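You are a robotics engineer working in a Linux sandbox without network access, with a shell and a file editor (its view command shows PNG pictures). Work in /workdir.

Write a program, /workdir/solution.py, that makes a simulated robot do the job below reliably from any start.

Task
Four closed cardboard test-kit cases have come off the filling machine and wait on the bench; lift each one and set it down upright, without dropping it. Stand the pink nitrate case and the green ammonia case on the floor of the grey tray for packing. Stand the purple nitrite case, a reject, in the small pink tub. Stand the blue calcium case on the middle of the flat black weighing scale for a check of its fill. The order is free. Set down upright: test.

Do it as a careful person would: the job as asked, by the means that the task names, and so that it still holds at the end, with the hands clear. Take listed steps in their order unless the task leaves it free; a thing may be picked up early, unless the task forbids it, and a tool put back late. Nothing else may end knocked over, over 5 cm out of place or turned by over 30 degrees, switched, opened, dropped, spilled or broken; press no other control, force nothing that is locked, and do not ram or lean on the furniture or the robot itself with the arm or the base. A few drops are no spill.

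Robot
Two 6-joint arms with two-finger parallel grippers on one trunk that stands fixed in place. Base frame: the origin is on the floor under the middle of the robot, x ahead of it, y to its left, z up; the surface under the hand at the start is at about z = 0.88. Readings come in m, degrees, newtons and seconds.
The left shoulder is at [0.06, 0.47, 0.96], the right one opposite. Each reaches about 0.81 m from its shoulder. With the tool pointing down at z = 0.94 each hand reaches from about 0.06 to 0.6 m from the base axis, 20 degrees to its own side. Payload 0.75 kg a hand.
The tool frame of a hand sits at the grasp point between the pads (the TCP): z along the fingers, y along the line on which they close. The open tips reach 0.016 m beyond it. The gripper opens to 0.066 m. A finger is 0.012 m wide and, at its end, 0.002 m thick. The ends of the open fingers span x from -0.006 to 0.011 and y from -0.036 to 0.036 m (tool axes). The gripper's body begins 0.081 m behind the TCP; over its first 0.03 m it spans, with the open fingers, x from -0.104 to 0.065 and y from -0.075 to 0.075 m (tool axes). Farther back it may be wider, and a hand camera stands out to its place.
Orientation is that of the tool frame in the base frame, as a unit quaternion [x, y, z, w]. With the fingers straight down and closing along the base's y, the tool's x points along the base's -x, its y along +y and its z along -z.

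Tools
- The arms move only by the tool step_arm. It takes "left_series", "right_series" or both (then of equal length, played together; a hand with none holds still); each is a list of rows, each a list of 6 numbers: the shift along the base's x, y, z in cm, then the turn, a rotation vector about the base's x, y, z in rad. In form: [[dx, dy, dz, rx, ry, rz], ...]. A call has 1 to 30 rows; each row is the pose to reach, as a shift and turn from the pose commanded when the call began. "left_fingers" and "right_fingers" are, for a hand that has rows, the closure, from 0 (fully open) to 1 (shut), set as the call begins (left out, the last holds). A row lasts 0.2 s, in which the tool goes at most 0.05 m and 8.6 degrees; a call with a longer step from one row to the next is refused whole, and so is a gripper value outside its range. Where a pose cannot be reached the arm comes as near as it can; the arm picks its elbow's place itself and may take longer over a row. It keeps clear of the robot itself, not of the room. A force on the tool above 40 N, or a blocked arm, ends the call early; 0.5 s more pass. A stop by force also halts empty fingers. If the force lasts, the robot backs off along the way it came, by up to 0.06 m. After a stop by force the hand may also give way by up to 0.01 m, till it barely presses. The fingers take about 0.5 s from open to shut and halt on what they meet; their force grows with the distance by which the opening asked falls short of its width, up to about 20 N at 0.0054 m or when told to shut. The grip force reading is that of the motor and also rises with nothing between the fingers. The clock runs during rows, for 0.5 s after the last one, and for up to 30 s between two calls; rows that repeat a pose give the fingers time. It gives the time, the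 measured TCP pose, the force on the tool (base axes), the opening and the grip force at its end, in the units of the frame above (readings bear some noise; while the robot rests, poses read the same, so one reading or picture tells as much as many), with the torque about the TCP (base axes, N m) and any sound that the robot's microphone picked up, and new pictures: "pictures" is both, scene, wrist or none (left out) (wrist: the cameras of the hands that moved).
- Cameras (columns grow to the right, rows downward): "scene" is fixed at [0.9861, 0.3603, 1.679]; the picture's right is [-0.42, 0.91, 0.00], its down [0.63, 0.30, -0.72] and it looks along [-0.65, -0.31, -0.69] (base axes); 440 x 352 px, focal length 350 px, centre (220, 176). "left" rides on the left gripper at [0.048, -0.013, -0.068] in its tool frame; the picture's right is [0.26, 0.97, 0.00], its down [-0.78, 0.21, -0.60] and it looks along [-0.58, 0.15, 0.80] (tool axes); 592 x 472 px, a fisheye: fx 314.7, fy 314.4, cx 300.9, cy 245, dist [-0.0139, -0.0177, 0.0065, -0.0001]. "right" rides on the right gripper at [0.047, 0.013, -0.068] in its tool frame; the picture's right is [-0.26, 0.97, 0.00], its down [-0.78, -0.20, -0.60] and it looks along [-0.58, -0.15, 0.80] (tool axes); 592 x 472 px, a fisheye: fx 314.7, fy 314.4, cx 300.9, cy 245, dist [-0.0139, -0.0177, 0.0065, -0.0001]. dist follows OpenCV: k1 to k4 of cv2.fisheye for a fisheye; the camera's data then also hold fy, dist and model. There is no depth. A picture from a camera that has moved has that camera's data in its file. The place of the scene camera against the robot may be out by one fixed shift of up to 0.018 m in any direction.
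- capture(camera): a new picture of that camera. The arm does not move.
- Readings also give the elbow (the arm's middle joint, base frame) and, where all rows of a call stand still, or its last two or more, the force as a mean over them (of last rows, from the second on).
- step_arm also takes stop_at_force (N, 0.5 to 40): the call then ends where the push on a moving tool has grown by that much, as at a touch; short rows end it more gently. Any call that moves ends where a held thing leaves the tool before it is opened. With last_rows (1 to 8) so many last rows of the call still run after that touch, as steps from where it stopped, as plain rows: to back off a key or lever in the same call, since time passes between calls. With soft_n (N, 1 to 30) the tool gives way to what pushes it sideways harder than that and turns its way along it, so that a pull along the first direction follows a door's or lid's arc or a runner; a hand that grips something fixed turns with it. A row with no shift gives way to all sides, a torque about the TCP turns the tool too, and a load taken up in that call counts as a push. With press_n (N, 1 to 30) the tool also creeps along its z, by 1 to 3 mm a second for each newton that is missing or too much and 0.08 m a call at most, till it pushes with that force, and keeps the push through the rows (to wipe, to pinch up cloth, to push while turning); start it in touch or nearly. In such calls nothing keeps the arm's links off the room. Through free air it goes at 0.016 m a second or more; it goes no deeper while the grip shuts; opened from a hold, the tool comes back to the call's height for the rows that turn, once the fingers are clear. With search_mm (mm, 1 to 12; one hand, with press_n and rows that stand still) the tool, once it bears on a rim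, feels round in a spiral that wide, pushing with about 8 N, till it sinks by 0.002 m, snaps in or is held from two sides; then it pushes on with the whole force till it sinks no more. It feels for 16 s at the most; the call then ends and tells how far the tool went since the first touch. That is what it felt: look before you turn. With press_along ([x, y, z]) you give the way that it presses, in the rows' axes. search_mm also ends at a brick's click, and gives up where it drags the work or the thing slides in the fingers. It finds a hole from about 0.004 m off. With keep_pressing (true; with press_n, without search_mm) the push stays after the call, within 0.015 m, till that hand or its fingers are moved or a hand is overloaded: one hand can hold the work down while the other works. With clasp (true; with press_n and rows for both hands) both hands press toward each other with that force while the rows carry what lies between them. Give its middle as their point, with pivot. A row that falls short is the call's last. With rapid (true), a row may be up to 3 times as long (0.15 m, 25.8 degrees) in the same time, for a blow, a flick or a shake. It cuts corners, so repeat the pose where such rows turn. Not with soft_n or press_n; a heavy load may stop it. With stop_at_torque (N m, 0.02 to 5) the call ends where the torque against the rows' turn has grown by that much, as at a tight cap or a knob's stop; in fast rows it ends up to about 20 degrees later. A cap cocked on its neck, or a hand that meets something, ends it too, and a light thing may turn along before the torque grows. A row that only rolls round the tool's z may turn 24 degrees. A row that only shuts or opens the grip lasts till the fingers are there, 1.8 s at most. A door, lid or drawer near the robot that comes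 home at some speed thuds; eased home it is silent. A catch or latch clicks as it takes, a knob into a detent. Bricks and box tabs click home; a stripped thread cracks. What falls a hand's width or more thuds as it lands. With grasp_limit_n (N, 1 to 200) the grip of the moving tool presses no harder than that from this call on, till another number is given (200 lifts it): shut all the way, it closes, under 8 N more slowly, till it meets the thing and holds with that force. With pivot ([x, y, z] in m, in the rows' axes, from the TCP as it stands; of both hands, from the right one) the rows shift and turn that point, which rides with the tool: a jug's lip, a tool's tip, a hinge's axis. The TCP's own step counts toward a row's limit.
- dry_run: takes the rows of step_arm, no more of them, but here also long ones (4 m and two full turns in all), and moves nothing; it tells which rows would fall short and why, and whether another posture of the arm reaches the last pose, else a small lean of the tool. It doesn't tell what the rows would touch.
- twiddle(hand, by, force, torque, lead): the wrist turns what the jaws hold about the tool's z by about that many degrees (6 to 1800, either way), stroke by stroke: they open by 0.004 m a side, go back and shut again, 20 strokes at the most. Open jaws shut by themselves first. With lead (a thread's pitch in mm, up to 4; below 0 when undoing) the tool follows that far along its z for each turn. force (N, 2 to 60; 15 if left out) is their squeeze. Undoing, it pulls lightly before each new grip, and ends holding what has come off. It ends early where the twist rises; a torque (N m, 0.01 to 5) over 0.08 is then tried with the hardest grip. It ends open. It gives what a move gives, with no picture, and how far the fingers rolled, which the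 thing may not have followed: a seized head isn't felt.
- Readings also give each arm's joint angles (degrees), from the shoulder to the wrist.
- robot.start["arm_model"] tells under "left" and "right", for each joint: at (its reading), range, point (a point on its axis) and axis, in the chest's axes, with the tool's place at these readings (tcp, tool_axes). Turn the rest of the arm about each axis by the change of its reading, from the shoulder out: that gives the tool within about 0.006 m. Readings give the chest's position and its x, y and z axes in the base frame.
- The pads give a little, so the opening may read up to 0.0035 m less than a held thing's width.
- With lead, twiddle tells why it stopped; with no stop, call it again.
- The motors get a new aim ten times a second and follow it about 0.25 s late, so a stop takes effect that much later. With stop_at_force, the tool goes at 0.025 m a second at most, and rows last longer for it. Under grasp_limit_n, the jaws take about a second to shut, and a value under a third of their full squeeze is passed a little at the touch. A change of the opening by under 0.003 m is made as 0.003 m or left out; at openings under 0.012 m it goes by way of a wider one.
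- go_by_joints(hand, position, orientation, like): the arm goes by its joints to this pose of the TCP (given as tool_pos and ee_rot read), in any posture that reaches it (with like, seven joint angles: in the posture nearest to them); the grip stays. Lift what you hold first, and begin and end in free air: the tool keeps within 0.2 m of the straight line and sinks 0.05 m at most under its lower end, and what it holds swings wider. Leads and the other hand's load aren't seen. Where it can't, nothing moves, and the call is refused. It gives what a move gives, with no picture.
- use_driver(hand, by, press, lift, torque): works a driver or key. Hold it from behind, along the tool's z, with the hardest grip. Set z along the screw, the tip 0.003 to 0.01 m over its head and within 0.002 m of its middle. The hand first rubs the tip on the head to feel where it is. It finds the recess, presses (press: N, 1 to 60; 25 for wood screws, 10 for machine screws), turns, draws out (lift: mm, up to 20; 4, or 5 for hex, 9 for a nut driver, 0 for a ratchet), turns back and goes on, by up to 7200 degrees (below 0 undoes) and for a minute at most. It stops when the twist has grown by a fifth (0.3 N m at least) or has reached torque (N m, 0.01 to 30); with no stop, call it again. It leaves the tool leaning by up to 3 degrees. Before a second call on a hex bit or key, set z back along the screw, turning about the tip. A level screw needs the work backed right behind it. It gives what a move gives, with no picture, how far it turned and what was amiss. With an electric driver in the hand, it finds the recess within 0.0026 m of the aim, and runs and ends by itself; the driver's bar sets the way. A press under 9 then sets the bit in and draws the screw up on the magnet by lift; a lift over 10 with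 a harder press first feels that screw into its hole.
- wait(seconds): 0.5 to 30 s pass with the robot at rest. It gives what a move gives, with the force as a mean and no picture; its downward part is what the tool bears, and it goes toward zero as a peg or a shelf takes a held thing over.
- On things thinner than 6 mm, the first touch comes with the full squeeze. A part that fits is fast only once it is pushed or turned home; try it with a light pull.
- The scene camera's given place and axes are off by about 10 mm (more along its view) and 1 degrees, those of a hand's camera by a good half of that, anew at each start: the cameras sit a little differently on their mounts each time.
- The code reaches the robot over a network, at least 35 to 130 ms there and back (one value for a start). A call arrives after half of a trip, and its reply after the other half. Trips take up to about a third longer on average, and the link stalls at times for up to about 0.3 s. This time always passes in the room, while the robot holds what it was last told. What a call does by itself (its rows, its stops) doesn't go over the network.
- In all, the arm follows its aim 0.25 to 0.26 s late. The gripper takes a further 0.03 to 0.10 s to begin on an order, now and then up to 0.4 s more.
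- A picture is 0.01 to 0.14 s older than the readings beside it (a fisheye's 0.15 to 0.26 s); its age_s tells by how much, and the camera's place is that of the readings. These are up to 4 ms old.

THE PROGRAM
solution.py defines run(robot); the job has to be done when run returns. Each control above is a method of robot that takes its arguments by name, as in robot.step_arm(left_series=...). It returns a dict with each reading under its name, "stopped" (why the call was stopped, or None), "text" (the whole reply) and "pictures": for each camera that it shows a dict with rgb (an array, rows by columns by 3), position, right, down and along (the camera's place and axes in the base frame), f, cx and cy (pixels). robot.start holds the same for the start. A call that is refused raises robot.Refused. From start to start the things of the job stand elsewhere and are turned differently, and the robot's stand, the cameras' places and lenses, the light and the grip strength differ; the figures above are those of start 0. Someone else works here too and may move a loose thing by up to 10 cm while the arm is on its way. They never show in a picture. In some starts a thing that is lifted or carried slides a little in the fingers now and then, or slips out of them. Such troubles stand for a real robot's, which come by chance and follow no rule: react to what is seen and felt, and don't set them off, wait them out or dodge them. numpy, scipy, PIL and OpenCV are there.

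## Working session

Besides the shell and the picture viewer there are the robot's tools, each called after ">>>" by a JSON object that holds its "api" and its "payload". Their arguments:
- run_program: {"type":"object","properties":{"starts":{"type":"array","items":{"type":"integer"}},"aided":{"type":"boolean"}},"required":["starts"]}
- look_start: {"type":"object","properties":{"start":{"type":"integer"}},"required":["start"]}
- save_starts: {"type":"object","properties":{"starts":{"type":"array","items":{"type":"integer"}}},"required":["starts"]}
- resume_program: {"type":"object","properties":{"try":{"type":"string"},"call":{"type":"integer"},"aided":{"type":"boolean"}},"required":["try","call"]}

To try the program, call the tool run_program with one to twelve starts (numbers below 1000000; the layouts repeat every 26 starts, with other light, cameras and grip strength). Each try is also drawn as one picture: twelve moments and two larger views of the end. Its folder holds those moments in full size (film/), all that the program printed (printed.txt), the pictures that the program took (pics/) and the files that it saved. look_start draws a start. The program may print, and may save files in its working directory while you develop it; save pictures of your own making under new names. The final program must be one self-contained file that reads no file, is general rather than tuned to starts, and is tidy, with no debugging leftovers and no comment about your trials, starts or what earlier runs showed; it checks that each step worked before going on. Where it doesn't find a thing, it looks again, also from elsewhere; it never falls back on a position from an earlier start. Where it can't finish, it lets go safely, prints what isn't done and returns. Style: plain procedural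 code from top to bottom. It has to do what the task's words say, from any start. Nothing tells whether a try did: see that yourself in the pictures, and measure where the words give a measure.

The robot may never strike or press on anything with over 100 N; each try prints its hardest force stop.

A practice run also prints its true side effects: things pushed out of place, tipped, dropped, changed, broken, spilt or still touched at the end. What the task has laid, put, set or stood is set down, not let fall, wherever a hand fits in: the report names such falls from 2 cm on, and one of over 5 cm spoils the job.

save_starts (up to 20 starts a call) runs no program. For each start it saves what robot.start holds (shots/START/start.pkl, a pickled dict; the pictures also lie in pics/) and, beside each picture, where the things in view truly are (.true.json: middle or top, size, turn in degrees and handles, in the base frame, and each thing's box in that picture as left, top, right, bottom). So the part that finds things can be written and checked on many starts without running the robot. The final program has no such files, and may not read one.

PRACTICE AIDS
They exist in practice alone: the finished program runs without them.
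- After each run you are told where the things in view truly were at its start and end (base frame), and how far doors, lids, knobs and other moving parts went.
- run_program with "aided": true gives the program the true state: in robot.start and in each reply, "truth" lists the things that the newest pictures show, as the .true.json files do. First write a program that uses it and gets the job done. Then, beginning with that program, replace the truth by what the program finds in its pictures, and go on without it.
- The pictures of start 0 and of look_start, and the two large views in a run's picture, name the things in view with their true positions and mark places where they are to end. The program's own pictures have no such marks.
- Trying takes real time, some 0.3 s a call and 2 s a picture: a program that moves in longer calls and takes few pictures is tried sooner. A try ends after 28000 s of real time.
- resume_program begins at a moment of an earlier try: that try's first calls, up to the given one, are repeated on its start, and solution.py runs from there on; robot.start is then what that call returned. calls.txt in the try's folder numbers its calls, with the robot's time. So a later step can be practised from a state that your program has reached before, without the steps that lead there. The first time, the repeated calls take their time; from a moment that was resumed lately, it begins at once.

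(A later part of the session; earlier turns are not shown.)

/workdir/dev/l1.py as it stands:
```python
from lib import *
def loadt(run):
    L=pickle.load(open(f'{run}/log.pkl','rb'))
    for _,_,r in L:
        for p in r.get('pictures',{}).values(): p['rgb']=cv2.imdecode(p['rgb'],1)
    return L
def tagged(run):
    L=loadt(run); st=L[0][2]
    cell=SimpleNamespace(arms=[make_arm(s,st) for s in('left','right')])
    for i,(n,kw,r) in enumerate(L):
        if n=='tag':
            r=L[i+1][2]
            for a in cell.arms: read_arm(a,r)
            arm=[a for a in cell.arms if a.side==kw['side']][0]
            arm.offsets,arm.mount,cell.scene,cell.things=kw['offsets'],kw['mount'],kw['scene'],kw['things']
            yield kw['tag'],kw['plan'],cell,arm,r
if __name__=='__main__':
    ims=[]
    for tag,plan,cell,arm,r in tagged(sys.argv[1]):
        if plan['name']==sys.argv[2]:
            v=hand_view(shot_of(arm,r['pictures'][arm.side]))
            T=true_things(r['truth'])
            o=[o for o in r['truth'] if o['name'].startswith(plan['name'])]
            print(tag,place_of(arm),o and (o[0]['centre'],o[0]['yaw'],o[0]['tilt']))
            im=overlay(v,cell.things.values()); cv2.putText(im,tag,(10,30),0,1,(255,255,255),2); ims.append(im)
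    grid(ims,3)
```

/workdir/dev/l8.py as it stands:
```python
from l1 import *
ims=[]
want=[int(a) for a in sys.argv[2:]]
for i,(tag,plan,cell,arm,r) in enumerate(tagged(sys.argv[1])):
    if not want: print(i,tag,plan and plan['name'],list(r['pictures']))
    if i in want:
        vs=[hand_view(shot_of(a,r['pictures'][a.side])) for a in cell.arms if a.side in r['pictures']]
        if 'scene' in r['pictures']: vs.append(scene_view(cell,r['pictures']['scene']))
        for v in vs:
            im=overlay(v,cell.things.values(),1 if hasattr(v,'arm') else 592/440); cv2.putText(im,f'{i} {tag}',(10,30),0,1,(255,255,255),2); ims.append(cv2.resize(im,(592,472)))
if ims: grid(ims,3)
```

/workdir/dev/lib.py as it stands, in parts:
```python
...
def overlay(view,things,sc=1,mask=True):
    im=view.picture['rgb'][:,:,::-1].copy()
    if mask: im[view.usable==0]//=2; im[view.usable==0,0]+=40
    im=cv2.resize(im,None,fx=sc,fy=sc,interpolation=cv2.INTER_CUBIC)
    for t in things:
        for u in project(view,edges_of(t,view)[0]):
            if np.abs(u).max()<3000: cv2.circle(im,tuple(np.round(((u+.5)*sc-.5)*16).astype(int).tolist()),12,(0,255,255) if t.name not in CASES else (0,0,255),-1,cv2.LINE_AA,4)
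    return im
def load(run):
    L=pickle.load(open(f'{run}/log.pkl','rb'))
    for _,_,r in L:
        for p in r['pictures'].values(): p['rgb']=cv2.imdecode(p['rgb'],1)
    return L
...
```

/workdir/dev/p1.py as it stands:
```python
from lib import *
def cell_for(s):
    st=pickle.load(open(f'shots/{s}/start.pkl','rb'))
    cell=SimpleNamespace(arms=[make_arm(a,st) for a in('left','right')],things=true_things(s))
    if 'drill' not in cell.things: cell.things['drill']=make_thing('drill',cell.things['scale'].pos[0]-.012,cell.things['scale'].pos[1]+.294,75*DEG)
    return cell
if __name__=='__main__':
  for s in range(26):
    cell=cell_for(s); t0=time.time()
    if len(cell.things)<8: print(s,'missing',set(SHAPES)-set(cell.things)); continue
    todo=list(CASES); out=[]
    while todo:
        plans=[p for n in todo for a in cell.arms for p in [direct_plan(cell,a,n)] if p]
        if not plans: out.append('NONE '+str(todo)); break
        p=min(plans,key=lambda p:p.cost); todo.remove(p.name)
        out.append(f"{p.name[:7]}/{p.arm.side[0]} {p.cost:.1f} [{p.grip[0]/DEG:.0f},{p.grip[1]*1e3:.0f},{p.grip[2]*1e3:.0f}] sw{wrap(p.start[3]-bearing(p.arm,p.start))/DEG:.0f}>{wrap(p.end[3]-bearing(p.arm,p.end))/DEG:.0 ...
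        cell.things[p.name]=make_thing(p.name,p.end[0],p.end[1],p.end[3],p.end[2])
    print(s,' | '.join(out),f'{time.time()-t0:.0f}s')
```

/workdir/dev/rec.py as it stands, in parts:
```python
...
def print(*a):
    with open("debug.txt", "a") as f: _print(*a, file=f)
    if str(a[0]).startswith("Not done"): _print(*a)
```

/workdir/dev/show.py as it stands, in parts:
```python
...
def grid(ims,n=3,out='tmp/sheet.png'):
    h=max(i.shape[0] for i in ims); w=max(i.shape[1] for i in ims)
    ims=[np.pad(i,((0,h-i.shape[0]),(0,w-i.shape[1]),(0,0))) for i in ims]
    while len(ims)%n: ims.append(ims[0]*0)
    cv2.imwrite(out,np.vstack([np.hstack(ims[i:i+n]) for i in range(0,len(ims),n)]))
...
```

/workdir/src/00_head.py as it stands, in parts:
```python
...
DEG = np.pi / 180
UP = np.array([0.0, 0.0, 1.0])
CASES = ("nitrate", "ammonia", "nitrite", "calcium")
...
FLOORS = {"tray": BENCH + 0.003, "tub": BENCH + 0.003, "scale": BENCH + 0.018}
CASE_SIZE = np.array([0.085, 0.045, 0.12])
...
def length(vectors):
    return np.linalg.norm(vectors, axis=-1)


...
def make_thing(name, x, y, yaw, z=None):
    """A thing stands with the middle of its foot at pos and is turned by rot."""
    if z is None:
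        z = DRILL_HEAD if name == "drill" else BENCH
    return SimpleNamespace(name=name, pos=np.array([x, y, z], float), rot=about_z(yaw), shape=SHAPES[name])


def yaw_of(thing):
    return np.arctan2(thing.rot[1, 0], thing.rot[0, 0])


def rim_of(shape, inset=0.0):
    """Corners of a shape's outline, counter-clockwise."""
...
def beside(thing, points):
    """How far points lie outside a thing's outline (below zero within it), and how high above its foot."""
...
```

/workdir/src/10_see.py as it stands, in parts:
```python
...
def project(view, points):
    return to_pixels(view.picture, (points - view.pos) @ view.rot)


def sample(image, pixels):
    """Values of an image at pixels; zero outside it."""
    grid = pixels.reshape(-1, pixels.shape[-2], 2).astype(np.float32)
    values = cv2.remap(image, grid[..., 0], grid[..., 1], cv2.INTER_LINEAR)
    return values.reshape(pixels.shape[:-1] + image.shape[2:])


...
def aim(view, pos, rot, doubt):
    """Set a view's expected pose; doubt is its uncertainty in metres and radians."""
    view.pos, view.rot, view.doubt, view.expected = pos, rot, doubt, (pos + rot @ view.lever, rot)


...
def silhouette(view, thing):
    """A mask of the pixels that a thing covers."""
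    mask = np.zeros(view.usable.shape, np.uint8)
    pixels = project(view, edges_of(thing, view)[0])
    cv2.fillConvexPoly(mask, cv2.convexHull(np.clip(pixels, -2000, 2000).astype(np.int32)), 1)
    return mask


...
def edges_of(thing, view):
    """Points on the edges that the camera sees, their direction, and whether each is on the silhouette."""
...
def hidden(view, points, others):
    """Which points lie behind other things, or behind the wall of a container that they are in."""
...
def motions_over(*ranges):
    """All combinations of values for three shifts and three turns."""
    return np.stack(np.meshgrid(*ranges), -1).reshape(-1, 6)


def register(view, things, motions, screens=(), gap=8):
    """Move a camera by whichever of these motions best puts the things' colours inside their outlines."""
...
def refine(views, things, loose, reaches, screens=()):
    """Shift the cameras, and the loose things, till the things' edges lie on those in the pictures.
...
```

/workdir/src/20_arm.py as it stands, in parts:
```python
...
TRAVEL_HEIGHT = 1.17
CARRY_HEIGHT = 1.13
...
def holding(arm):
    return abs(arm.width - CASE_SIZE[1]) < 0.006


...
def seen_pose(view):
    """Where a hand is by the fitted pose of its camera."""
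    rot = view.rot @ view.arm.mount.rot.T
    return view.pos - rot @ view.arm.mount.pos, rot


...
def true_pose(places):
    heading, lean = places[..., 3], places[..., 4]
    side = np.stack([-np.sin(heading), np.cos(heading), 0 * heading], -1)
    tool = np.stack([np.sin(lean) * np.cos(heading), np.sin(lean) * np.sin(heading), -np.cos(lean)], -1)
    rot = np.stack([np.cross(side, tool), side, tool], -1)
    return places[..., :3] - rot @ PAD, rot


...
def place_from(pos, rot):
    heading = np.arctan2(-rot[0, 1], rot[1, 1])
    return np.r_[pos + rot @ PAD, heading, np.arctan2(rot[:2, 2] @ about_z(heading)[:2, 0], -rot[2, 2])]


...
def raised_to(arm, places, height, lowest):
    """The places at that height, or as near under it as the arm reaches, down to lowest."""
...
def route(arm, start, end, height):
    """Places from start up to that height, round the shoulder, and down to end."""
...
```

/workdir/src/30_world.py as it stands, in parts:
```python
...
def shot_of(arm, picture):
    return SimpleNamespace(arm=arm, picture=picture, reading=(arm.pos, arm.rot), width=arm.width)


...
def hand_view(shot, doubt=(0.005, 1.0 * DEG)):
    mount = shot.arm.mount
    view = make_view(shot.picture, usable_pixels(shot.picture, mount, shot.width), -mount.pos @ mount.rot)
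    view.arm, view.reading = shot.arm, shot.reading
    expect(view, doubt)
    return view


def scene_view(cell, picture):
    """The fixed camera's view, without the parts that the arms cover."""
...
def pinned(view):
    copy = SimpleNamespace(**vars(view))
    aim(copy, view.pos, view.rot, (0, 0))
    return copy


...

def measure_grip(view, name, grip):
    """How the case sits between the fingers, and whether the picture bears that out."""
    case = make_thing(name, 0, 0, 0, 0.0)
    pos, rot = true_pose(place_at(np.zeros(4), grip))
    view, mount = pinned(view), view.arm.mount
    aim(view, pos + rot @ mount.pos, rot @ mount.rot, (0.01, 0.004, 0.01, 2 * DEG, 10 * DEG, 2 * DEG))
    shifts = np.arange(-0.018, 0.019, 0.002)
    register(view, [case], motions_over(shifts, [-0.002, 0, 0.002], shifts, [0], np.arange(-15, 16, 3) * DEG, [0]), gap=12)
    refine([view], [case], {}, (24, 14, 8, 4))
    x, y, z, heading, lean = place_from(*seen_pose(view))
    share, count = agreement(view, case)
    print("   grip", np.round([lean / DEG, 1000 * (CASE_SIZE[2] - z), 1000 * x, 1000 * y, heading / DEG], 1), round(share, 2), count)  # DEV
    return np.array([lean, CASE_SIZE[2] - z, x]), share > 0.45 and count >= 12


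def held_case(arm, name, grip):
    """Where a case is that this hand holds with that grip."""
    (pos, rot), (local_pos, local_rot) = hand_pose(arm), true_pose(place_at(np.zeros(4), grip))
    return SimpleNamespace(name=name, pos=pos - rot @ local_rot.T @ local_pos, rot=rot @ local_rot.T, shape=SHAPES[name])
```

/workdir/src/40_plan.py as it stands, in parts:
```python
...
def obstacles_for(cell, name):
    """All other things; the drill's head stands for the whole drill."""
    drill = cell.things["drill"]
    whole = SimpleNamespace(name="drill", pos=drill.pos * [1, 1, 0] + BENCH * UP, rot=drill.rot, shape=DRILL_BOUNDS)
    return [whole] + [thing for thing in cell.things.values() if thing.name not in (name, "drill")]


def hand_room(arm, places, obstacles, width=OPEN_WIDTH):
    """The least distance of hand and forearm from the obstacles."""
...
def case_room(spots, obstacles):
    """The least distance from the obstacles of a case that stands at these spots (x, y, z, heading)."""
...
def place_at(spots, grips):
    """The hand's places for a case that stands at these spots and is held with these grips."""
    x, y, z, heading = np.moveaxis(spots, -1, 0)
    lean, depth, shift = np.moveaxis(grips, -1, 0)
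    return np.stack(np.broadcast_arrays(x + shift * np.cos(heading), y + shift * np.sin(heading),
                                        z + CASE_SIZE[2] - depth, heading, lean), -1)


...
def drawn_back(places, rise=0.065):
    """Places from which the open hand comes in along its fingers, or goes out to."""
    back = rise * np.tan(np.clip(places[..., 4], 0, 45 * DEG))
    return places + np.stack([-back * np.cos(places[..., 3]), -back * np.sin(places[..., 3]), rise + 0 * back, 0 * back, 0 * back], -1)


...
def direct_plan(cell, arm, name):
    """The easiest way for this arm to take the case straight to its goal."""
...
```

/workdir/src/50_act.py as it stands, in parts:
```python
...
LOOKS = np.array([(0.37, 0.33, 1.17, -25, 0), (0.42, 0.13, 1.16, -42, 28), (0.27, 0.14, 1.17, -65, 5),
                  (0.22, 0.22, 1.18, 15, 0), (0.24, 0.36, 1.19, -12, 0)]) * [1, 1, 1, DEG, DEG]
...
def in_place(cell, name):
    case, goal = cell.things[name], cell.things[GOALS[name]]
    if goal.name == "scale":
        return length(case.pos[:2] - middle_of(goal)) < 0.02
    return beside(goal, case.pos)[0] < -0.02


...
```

View /workdir/runs/007_start114/film.png

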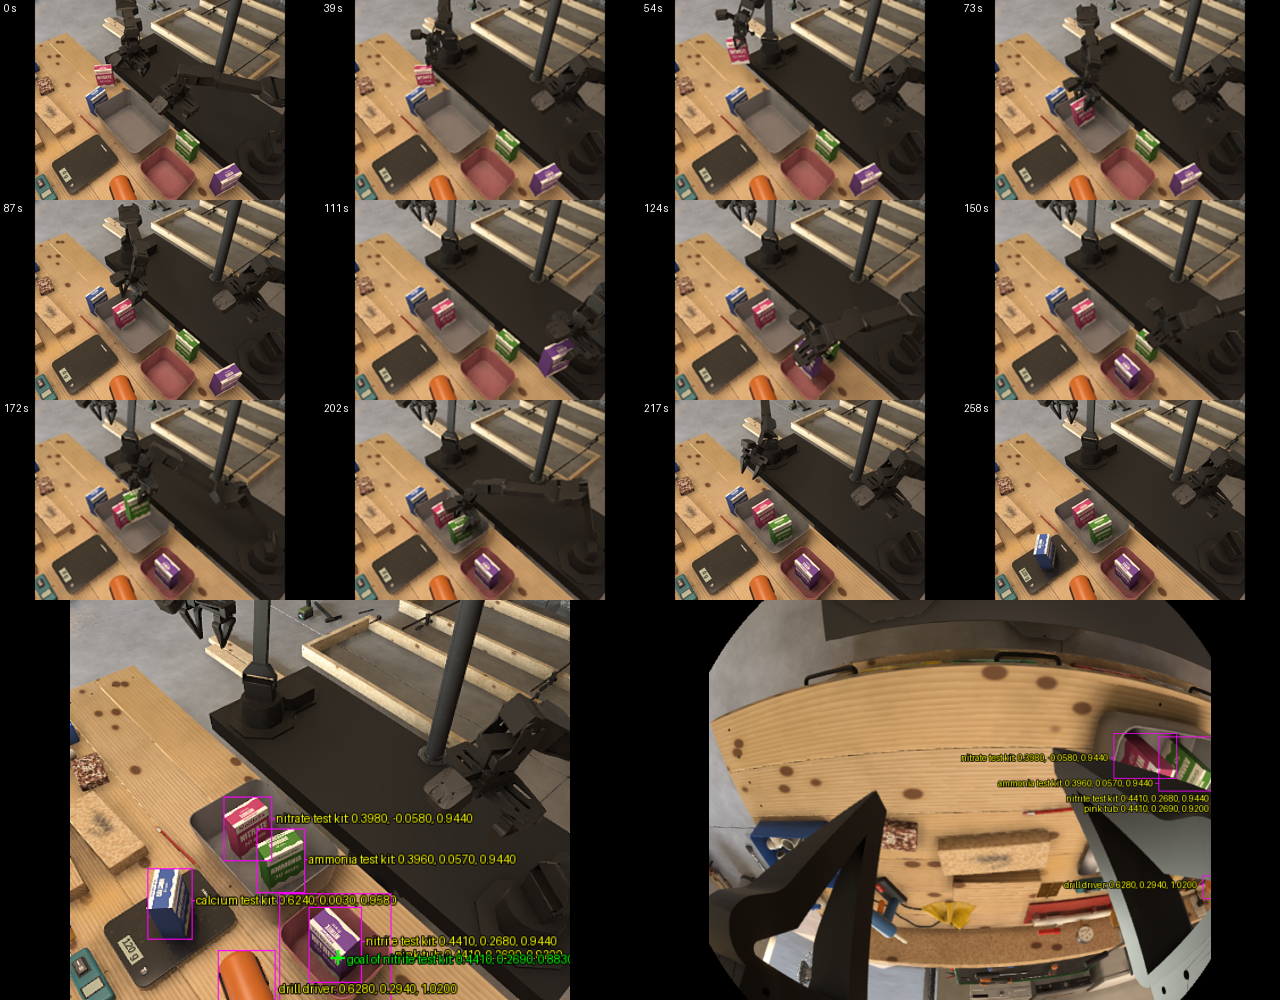

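```bash
cd /workdir && cat dev/l7.py; grep -A16 "^ammonia" runs/007_start112/debug.txt; grep -A16 "^calcium" runs/007_start121/debug.txt
cat > dev/l7.py <<'EOF'
from l1 import *
ims=[]
_ag=agreement
def agreement(view,thing,others=()):
    r=_ag(view,thing,others); ims.append(overlay(view,[thing])); cv2.putText(ims[-1],f'{cur} {r[0]:.2f} {r[1]}',(10,30),0,0.8,(255,255,255),2); return r
import lib; lib.agreement=agreement
for a in sys.argv[1:]:
    run,name=a.split(':')
    for tag,plan,cell,arm,r in tagged(run):
        if plan['name']==name and tag in('lifted','hover','low'):
            cur=tag
            g,ok=measure_grip(hand_view(shot_of(arm,r['pictures'][arm.side])),name,plan['grip'] if tag=='lifted' else g)
grid(ims,3)
EOF
python3 dev/l7.py runs/007_start112:ammonia runs/007_start121:calcium
```

```text
from l1 import *
for run in sys.argv[1:]:
    for tag,plan,cell,arm,r in tagged(run):
        if tag in('lifted','hover','low','around','down') and arm.width>.03:
            if len(arm.offsets)==5: o=arm.offsets; arm.offsets=np.r_[o[0],o[1]/2,o[1]/2,o[2:],0,0,0]
            v=hand_view(shot_of(arm,r['pictures'][arm.side]))
            t0=time.time(); print(plan['name'][:7],tag,(plan['grip']*[1/DEG,1e3,1e3]).round(),end=''); measure_grip(v,plan['name'],plan['grip'])
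print(time.time()-t0)
ammonia left 1.3 [0.611 0.028 0.   ] [0.35  0.173 0.88  4.719] [ 0.426 -0.017  0.883  5.715]
  close in 0.98 142 []
  close in 0.99 152 []
  closed 0.0445
   grip [35.3 42.3 -0.7 -0.2  0.1] 0.92 61
   grip [35.2 30.5 -0.8 -0.4 -0.2] 0.97 108
  hover [] 1.0 [ 0.426 -0.018  0.883  5.714]
   down gap 67.4 lag 0.0 f 5.4
   down gap 33.1 lag 0.0 f 3.6
   down gap 21.9 lag 0.0 f -0.1
   grip [34.6 21.4 -0.6 -0.7 -0.7] 0.71 103
   down gap 13.6 lag 7.2 f -3.6
   down gap 15.9 lag 16.3 f -6.8
   down gap 11.2 lag 0.0 f -1.1
   down gap 5.7 lag 0.0 f -0.6
   down gap 2.7 lag 0.0 f 6.0
   down gap -2.2 lag 0.0 f 5.1
calcium right 6.0 [ 0.873  0.014 -0.022] [ 0.512 -0.306  0.88   5.974] [ 0.671 -0.056  0.898  0.533]
   review scale 26 49.0 -> 34 49.0 [ 0.001 -0.    -0.   ]
  close in 0.88 110 []
  close in 1.0 129 []
  closed 0.0442
   grip [ 50.4  28.7 -20.6   0.1  -0. ] 0.82 57
   grip [ 51.4  14.6 -20.6   0.   -0. ] 0.96 54
  hover [] 1.0 [ 0.672 -0.057  0.898  0.528]
   grip [ 51.4  14.6 -20.6   0.   -0. ] 1.0 55
   down gap 8.3 lag 0.0 f 5.7
   down gap 3.8 lag 0.0 f 11.5
   down gap 3.7 lag 4.8 f 12.6
   down gap 3.4 lag 9.4 f 14.5
   eased gap 4.1 f -5.5
   grip [35.3 42.3 -0.7 -0.2  0.1] 0.92 61
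   grip [35.2 30.5 -0.8 -0.4 -0.2] 0.97 108
   grip [34.6 21.4 -0.6 -0.7 -0.7] 0.71 103
   grip [ 50.4  28.7 -20.6   0.1  -0. ] 0.82 57
   grip [ 51.4  14.6 -20.6   0.   -0. ] 0.96 54
   grip [ 51.4  14.6 -20.6   0.   -0. ] 1.0 55
```

View /workdir/tmp/sheet.png

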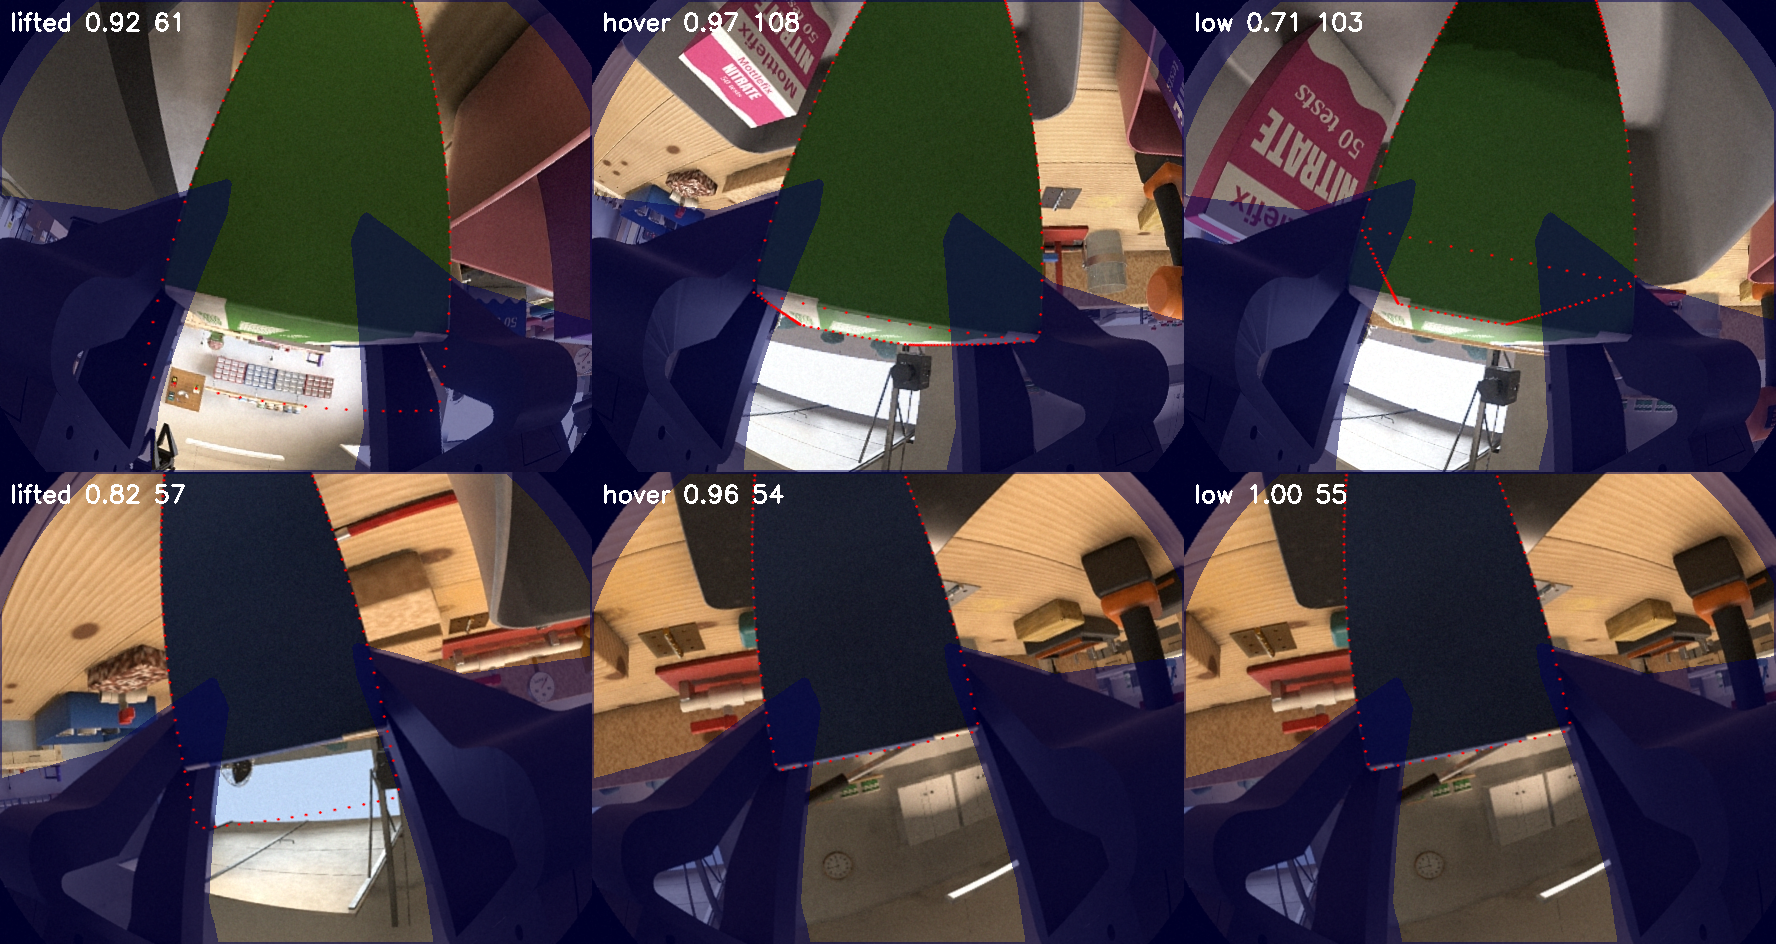

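```bash
cd /workdir && python3 - <<'EOF'
import json
for o in json.load(open('shots/0/pics/000_scene.true.json'))['things']:
    if any(k in o['name'] for k in('scale','tray','tub','calcium')): print(o)
print([k for k in json.load(open('shots/0/pics/000_scene.true.json'))])
EOF
cat > dev/g1.py <<'EOF'
from l1 import *
import lib
S=[]
for run in sorted(glob.glob('runs/00[67]_*')):
    for tag,plan,cell,arm,r in tagged(run):
        if tag in('lifted','hover','low') and holding(arm):
            sh=shot_of(SimpleNamespace(**vars(arm)),r['pictures'][arm.side])
            S.append((run,tag,plan['name'],plan['grip'],sh))
pickle.dump(S,open('tmp/grips.pkl','wb')); print(len(S))
EOF
python3 dev/g1.py
```

```text
{'name': 'grey tray', 'top': [0.388, -0.024, 0.883], 'size': [0.24, 0.14], 'yaw': -98.0}
{'name': 'pink tub', 'top': [0.462, 0.285, 0.883], 'size': [0.12, 0.08], 'yaw': -11.0}
{'name': 'calcium test kit', 'centre': [0.544, -0.343, 0.94], 'size': [0.085, 0.045, 0.12], 'yaw': -102.0, 'tilt': 0, 'foot_top_z': [0.88, 1.0], 'box': [56, 163, 98, 212]}
{'name': 'bench scale pan', 'top': [0.622, 0.0, 0.898], 'size': [0.146, 0.14], 'yaw': 90.0}
{'name': 'grey tray', 'centre': [0.388, -0.024, 0.93], 'size': [0.3, 0.2, 0.1], 'yaw': -98.0, 'tilt': 0, 'foot_top_z': [0.88, 0.98], 'box': [139, 143, 256, 236]}
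{'name': 'pink tub', 'centre': [0.462, 0.285, 0.92], 'size': [0.18, 0.14, 0.08], 'yaw': -11.0, 'tilt': 0, 'foot_top_z': [0.88, 0.96], 'box': [258, 208, 329, 270]}
['time_s', 'things']
211
```

```bash
cd /workdir && python3 - <<'EOF'
p='/workdir/src/30_world.py'; s=open(p).read()
a=s.index('def measure_grip'); b=s.index('def held_case')
s=s[:a]+'''def measure_grip(view, name, grip):
    """How the case sits between the fingers, given how it is expected to; None if the picture doesn't tell.

    Only the edges of its top show the depth, and the background can mimic them, so all depths are tried.
    """
    case = make_thing(name, 0, 0, 0, 0.0)
    pos, rot = true_pose(place_at(np.zeros(4), grip))
    same, slid, mount = pinned(view), pinned(view), view.arm.mount
    for guess in (same, slid):
        aim(guess, pos + rot @ mount.pos, rot @ mount.rot, (0.01, 0.004, 0.01, 2 * DEG, 10 * DEG, 2 * DEG))
    shifts = np.arange(-0.018, 0.019, 0.002)
    register(slid, [case], motions_over(shifts, [-0.002, 0, 0.002], shifts, [0], np.arange(-15, 16, 3) * DEG, [0]), gap=12)
    refine([same, slid], [case], {}, (24, 14, 8, 4))
    guesses = [same, slid]
    for rise in np.arange(-0.02, 0.021, 0.004):
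        guesses.append(SimpleNamespace(**vars(slid)))
        guesses[-1].pos = slid.pos * [1, 1, 0] + (slid.expected[0][2] - (slid.rot @ slid.lever)[2] + rise) * UP
    refine(guesses[2:], [case], {}, (14, 8, 4))
    x, _, z, _, lean = np.transpose([place_from(*seen_pose(guess)) for guess in guesses])
    grips = np.c_[lean, CASE_SIZE[2] - z, x]
    shares, counts = np.transpose([agreement(guess, case) for guess in guesses])
    best = (shares - 0.05 * np.minimum(length((grips - grip) / [0.1, 0.01, 0.01]), 1)).argmax()
    print("   grip", np.round(grips[best] * [1 / DEG, 1000, 1000], 1), best, round(shares[best], 2), counts[best])  # DEV
    return grips[best] if shares[best] > 0.55 and counts[best] >= 12 else None


'''+s[b:]
open(p,'w').write(s)
EOF
cat > dev/g2.py <<'EOF'
from lib import *
import lib
from multiprocessing import Pool
cv2.setNumThreads(1)
S=pickle.load(open('tmp/grips.pkl','rb')); lib.print=lambda *a:None
def one(i):
    run,tag,name,g0,sh=S[i]; v=hand_view(sh); rng=np.random.default_rng(i); t0=time.time()
    out=[measure_grip(v,name,g0)]; dt=time.time()-t0
    for k in range(2): out.append(measure_grip(v,name,g0+rng.uniform(-1,1,3)*[10*DEG,0.012,0.008]))
    return [np.full(3,np.nan) if o is None else o for o in out],dt
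R=Pool(2).map(one,range(len(S))); G=np.array([r[0] for r in R])*[1/DEG,1e3,1e3]; print('time',np.mean([r[1] for r in R]))
bad=np.zeros(3,int)
for i,(run,tag,name,g0,sh) in enumerate(S):
    mates=[j for j,s in enumerate(S) if s[0]==run and s[2]==name]
    ref=np.nanmedian(G[mates].reshape(-1,3),0); e=G[i]-ref; b=~(np.abs(e).max(1)<3); bad+=b
    if b.any(): print(i,run[-8:],name,tag,(g0*[1/DEG,1e3,1e3]).round(),ref.round(),e.round().tolist())
print(bad,len(S))
EOF
OMP_NUM_THREADS=1 OPENBLAS_NUM_THREADS=1 python3 dev/g2.py
```

```text
time 0.4702233477226366
12 6_start3 nitrate lifted [15. 28.  0.] [15. 29.  1.] [[0.0, 0.0, -0.0], [-1.0, -0.0, -0.0], [nan, nan, nan]]
29 6_start4 nitrite low [20. 28.  0.] [20. 29. -1.] [[-0.0, 0.0, -0.0], [-1.0, -0.0, -0.0], [-5.0, -3.0, -1.0]]
30 6_start4 nitrate lifted [40. 20.  0.] [40. 20.  2.] [[0.0, -0.0, -0.0], [-0.0, 15.0, -0.0], [0.0, 15.0, -0.0]]
36 6_start5 calcium lifted [45. 20.  0.] [46. 26.  1.] [[-0.0, 4.0, -0.0], [-0.0, -3.0, 0.0], [-0.0, -0.0, 0.0]]
37 6_start5 calcium hover [45. 20.  0.] [46. 26.  1.] [[0.0, 5.0, -0.0], [-0.0, -1.0, -0.0], [0.0, 4.0, -0.0]]
45 6_start5 ammonia lifted [25. 28.  0.] [25. 50.  1.] [[-0.0, -20.0, -0.0], [0.0, 0.0, 0.0], [0.0, 0.0, 0.0]]
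46 6_start5 ammonia hover [25. 28.  0.] [25. 50.  1.] [[0.0, -20.0, -0.0], [0.0, -20.0, -0.0], [0.0, 4.0, -0.0]]
47 6_start5 ammonia low [25. 28.  0.] [25. 50.  1.] [[-0.0, -20.0, 0.0], [-0.0, 4.0, 0.0], [-0.0, 1.0, 0.0]]
58 6_start7 ammonia hover [25. 28.  0.] [25. 30.  1.] [[-0.0, -0.0, -0.0], [0.0, 19.0, 0.0], [0.0, -0.0, 0.0]]
59 6_start7 ammonia low [25. 28.  0.] [25. 30.  1.] [[-0.0, 19.0, 0.0], [-0.0, 22.0, 0.0], [-0.0, -0.0, 0.0]]
68 start110 nitrate low [20. 28.  0.] [20. 32. -1.] [[-0.0, 0.0, 0.0], [0.0, 0.0, 0.0], [0.0, 19.0, 0.0]]
78 start111 calcium lifted [ 40.  28. -22.] [ 39.  30. -20.] [[-0.0, -0.0, 0.0], [-1.0, 4.0, -0.0], [-0.0, -1.0, -0.0]]
98 start112 nitrite low [20. 28.  0.] [20. 30.  0.] [[0.0, 0.0, -0.0], [0.0, 26.0, -0.0], [0.0, 0.0, -0.0]]
99 start112 ammonia lifted [35. 28.  0.] [35. 31. -1.] [[0.0, 12.0, 0.0], [0.0, 7.0, -0.0], [0.0, 7.0, 0.0]]
119 start114 nitrite low [20. 28.  0.] [20. 29.  1.] [[-0.0, -0.0, 0.0], [-0.0, -0.0, 0.0], [-0.0, 24.0, -0.0]]
145 start116 ammonia lifted [25. 28.  0.] [25. 29.  1.] [[-0.0, -0.0, 0.0], [0.0, 0.0, 0.0], [0.0, 19.0, 0.0]]
150 start116 nitrite low [20. 28.  0.] [20. 31.  0.] [[0.0, 0.0, 0.0], [0.0, 23.0, 0.0], [-0.0, -0.0, 0.0]]
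151 start117 nitrate lifted [25. 28.  0.] [25. 30.  1.] [[-0.0, 18.0, 0.0], [-0.0, -0.0, -0.0], [-0.0, -0.0, 0.0]]
153 start117 nitrate low [25. 28.  0.] [25. 30.  1.] [[1.0, 16.0, 0.0], [1.0, 16.0, 0.0], [1.0, 16.0, 0.0]]
171 start118 nitrite low [20. 28.  0.] [20. 28.  0.] [[-0.0, -0.0, 0.0], [-0.0, 25.0, -0.0], [-1.0, -0.0, 0.0]]
172 start118 ammonia lifted [30. 28.  0.] [29. 29.  1.] [[0.0, 12.0, -0.0], [-0.0, 12.0, -0.0], [0.0, 12.0, -0.0]]
175 start119 calcium lifted [40. 28.  0.] [40. 28. -0.] [[-0.0, 0.0, 0.0], [-0.0, 7.0, 0.0], [-0.0, 10.0, 0.0]]
[10 14 12] 211
```

```bash
cd /workdir && python3 - <<'EOF'
p='/workdir/src/30_world.py'; s=open(p).read()
s=s.replace('''    best = (shares - 0.05 * np.minimum(length((grips - grip) / [0.1, 0.01, 0.01]), 1)).argmax()
''','''    evidence = (view.maps[name] - 0.3) * view.usable
    cover = np.array([(evidence * silhouette(guess, case)).sum() for guess in guesses])
    best = (counts * (shares - 0.5) + cover / 200 - 2 * np.minimum(length((grips - grip) / [0.1, 0.01, 0.01]), 1)).argmax()
''')
open(p,'w').write(s)
EOF
OMP_NUM_THREADS=1 OPENBLAS_NUM_THREADS=1 python3 dev/g2.py
```

```text
time 0.47965302964522377
12 6_start3 nitrate lifted [15. 28.  0.] [15. 29.  1.] [[0.0, 0.0, -0.0], [-1.0, -0.0, -0.0], [nan, nan, nan]]
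29 6_start4 nitrite low [20. 28.  0.] [20. 29. -1.] [[-0.0, 0.0, -0.0], [-1.0, -0.0, -0.0], [-5.0, -3.0, -1.0]]
69 start110 calcium lifted [ 40.  28. -22.] [ 40.  31. -22.] [[-0.0, -0.0, -0.0], [-0.0, -0.0, 0.0], [-3.0, 1.0, 1.0]]
71 start110 calcium low [ 40.  28. -22.] [ 40.  31. -22.] [[0.0, -0.0, 0.0], [-3.0, 1.0, 1.0], [0.0, -0.0, 0.0]]
208 start121 calcium lifted [ 50.  14. -22.] [ 51.  15. -21.] [[-1.0, 17.0, 0.0], [-1.0, 16.0, 0.0], [-1.0, 15.0, 0.0]]
[1 2 4] 211
```

```bash
cd /workdir && cat > dev/c1.py <<'EOF'
from l1 import *
def sameness(view, memory, thing, others, shift=(0,0,0)):
    points = edges_of(thing, view)[0]
    points = points[~hidden(view, points, others)]
    if not len(points): return np.nan,0
    offs=np.stack(np.meshgrid(*[np.arange(-3, 4)] * 2), -1).reshape(-1, 2)
    patches = project(view, points)[:, None] + offs
    p2 = project(view, points+shift)[:, None] + offs
    now, then = sample(view.maps["shade"] * view.usable[..., None], p2), sample(memory, patches)
    ok = (np.minimum(now, then) > 0.05).all((1, 2)) & (sample(view.usable,p2).min(1)>0.99)
    if ok.sum()<1: return np.nan,0
    now, then = (np.log(im[ok]) - np.log(im[ok]).mean(1, keepdims=True) for im in (now, then))
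    c=(now*then).sum((1,2))*2/((now**2).sum((1,2))+(then**2).sum((1,2)))
    return np.mean(c>0.8), ok.sum()
rng=np.random.default_rng(0); R={}
for run in sys.argv[1:]:
    mem=None; held=None; fresh=set()
    for tag,plan,cell,arm,r in tagged(run):
        if 'scene' not in r['pictures']: continue
        for a in cell.arms:
            if not hasattr(a,'done'): pass
        v=scene_view(cell,r['pictures']['scene'])
        if mem is not None:
            for n,t in cell.things.items():
                if n=='drill' or (n==plan['name'] and tag in('hover','back')) : continue
                oth=[o for o in cell.things.values() if o is not t]
                s,c=sameness(v,mem,t,oth)
                a=rng.uniform(0,6.3); s2,c2=sameness(v,mem,t,oth,0.02*np.array([np.cos(a),np.sin(a),0]))
                if c>=10: R.setdefault(n if n not in CASES else 'placed' if in_place(cell,n) else 'case',[]).append((s,s2))
        mem=np.where(v.usable[...,None]>0,v.maps['shade'],0 if mem is None else mem).astype(np.float32)
for n,x in R.items():
    x=np.array(x); print(n,len(x),'same',np.nanpercentile(x[:,0],[0,2,5,10,25,50]),'shifted',np.nanpercentile(x[:,1],[50,90,98,100]))
EOF
python3 dev/c1.py runs/007_*; python3 dev/l8.py runs/007_start112 | sed -n 6,12p; python3 dev/l8.py runs/007_start112 6 9 10
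```

```text
case 221 same [0.815 0.886 0.938 0.972 1.    1.   ] shifted [0.    0.132 0.208 0.511]
tray 139 same [0.775 0.825 0.85  0.882 0.917 0.959] shifted [0.026 0.301 0.42  0.524]
tub 139 same [0.703 0.737 0.76  0.799 0.916 1.   ] shifted [0.022 0.206 0.279 0.357]
scale 139 same [0.864 0.964 0.979 0.985 1.    1.   ] shifted [0.017 0.386 0.477 0.528]
placed 213 same [0.    0.485 0.663 0.733 0.98  1.   ] shifted [0.    0.089 0.242 0.4  ]
5 back nitrate ['scene', 'right']
6 pre calcium ['scene', 'right']
7 failed calcium ['scene', 'right']
8 again calcium ['scene', 'right', 'left']
9 pre calcium ['scene', 'right']
10 pre calcium ['right']
11 lifted calcium ['right']
```

View /workdir/tmp/sheet.png

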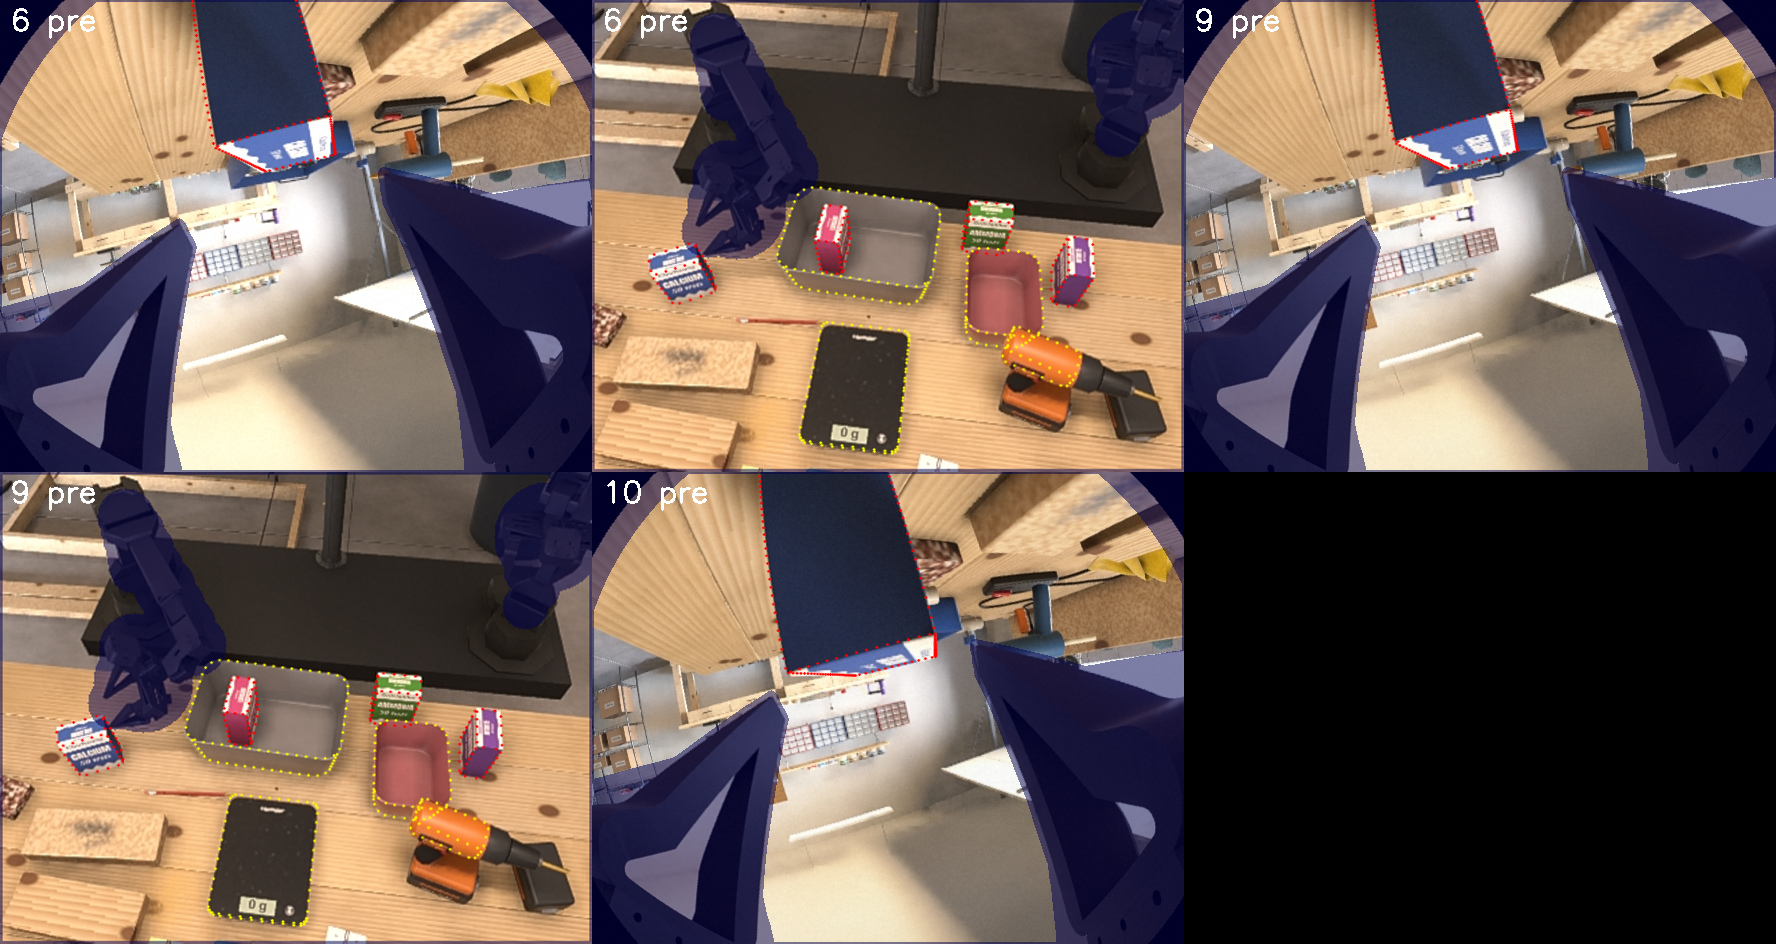

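```bash
cd /workdir && cat > dev/p2.py <<'EOF'
from p1 import *
from multiprocessing import Pool
def outline(t):
    r=rim_of(t.shape); return np.c_[np.linspace(r,np.roll(r,-1,0),12).reshape(-1,2),np.zeros(12*len(r))]@t.rot.T+t.pos
def disturbed(i):
    rng=np.random.default_rng(i); cell=cell_for(i%26); front=cell.things['scale'].pos[0]-0.39
    if i<26: return cell,''
    for _ in range(300):
        n=rng.choice([*CASES,*CASES,'tub','tub','tray','scale']); t=cell.things[n]; a=rng.uniform(0,6.3); d=rng.uniform(.04,.1)
        new=make_thing(n,t.pos[0]+d*np.cos(a),t.pos[1]+d*np.sin(a),yaw_of(t)+rng.uniform(-.3,.3))
        if outline(new)[:,0].min()>front and min(min(beside(o,outline(new))[0].min(),beside(new,outline(o))[0].min()) for o in obstacles_for(cell,n))>0.015:
            cell.things[n]=new; return cell,f'{n} {t.pos[:2].round(2)}->{new.pos[:2].round(2)}'
def route_room(cell,p):
    a,b=place_at(p.start,p.grip),place_at(p.end,p.grip); obs=obstacles_for(cell,p.name)
    top=raised_to(p.arm,a,CARRY_HEIGHT,a[2]); hover=raised_to(p.arm,b,CARRY_HEIGHT if p.end[2]<FLOORS['scale'] else b[2]+.045,b[2]+.025)
    R=route(p.arm,top,hover,CARRY_HEIGHT); R=np.vstack(np.linspace(R[:-1],R[1:],4,axis=1))
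    spots=R[:,:4]-np.c_[p.grip[2]*np.cos(R[:,3]),p.grip[2]*np.sin(R[:,3]),0*R[:,0]+.12-p.grip[1],0*R[:,0]]
    park=LOOKS[-1]*[1,p.arm.sign,1,p.arm.sign,1]
    E=np.vstack([route(p.arm,park,drawn_back(a),TRAVEL_HEIGHT),route(p.arm,drawn_back(b),park,TRAVEL_HEIGHT)])
    return case_room(spots,obs).min(),hand_room(p.arm,R,obs,.045).min(),hand_room(p.arm,E,obs).min()
def one(i):
    cell,what=disturbed(i); todo=list(CASES); out=[]; flag=False
    while todo:
        plans=[p for n in todo for a in cell.arms for p in [direct_plan(cell,a,n)] if p and np.isfinite(p.cost)]
        if not plans: out.append('NONE '+str(todo)); flag=True; break
        p=min(plans,key=lambda p:p.cost-2*(p.name=='calcium')); todo.remove(p.name); r=np.array(route_room(cell,p))*1e3
        if r.min()<15 or p.cost>12: out.append(f"{p.name}/{p.arm.side[0]} {p.cost:.1f} room {r.round()}"); flag=True
        cell.things[p.name]=make_thing(p.name,p.end[0],p.end[1],p.end[3],p.end[2])
    return f'{i} {what} '+' | '.join(out) if flag else None
if __name__=='__main__':
    R=Pool(2).map(one,range(int(sys.argv[1]))); print('\n'.join(r for r in R if r))
EOF
time OMP_NUM_THREADS=1 OPENBLAS_NUM_THREADS=1 python3 dev/p2.py 182
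```

```text
34 scale [ 0.69 -0.05]->[ 0.78 -0.05] NONE ['calcium']
86 scale [ 0.69 -0.05]->[0.72 0.02] NONE ['calcium']
98 scale [ 0.64 -0.05]->[ 0.69 -0.02] calcium/r 2.5 room [10.  9. 67.]
136 scale [ 0.64 -0.05]->[ 0.68 -0.03] NONE ['calcium']
174 scale [0.64 0.  ]->[0.69 0.05] NONE ['calcium']
real	4m4.729s
user	7m43.351s
sys	0m13.899s
```

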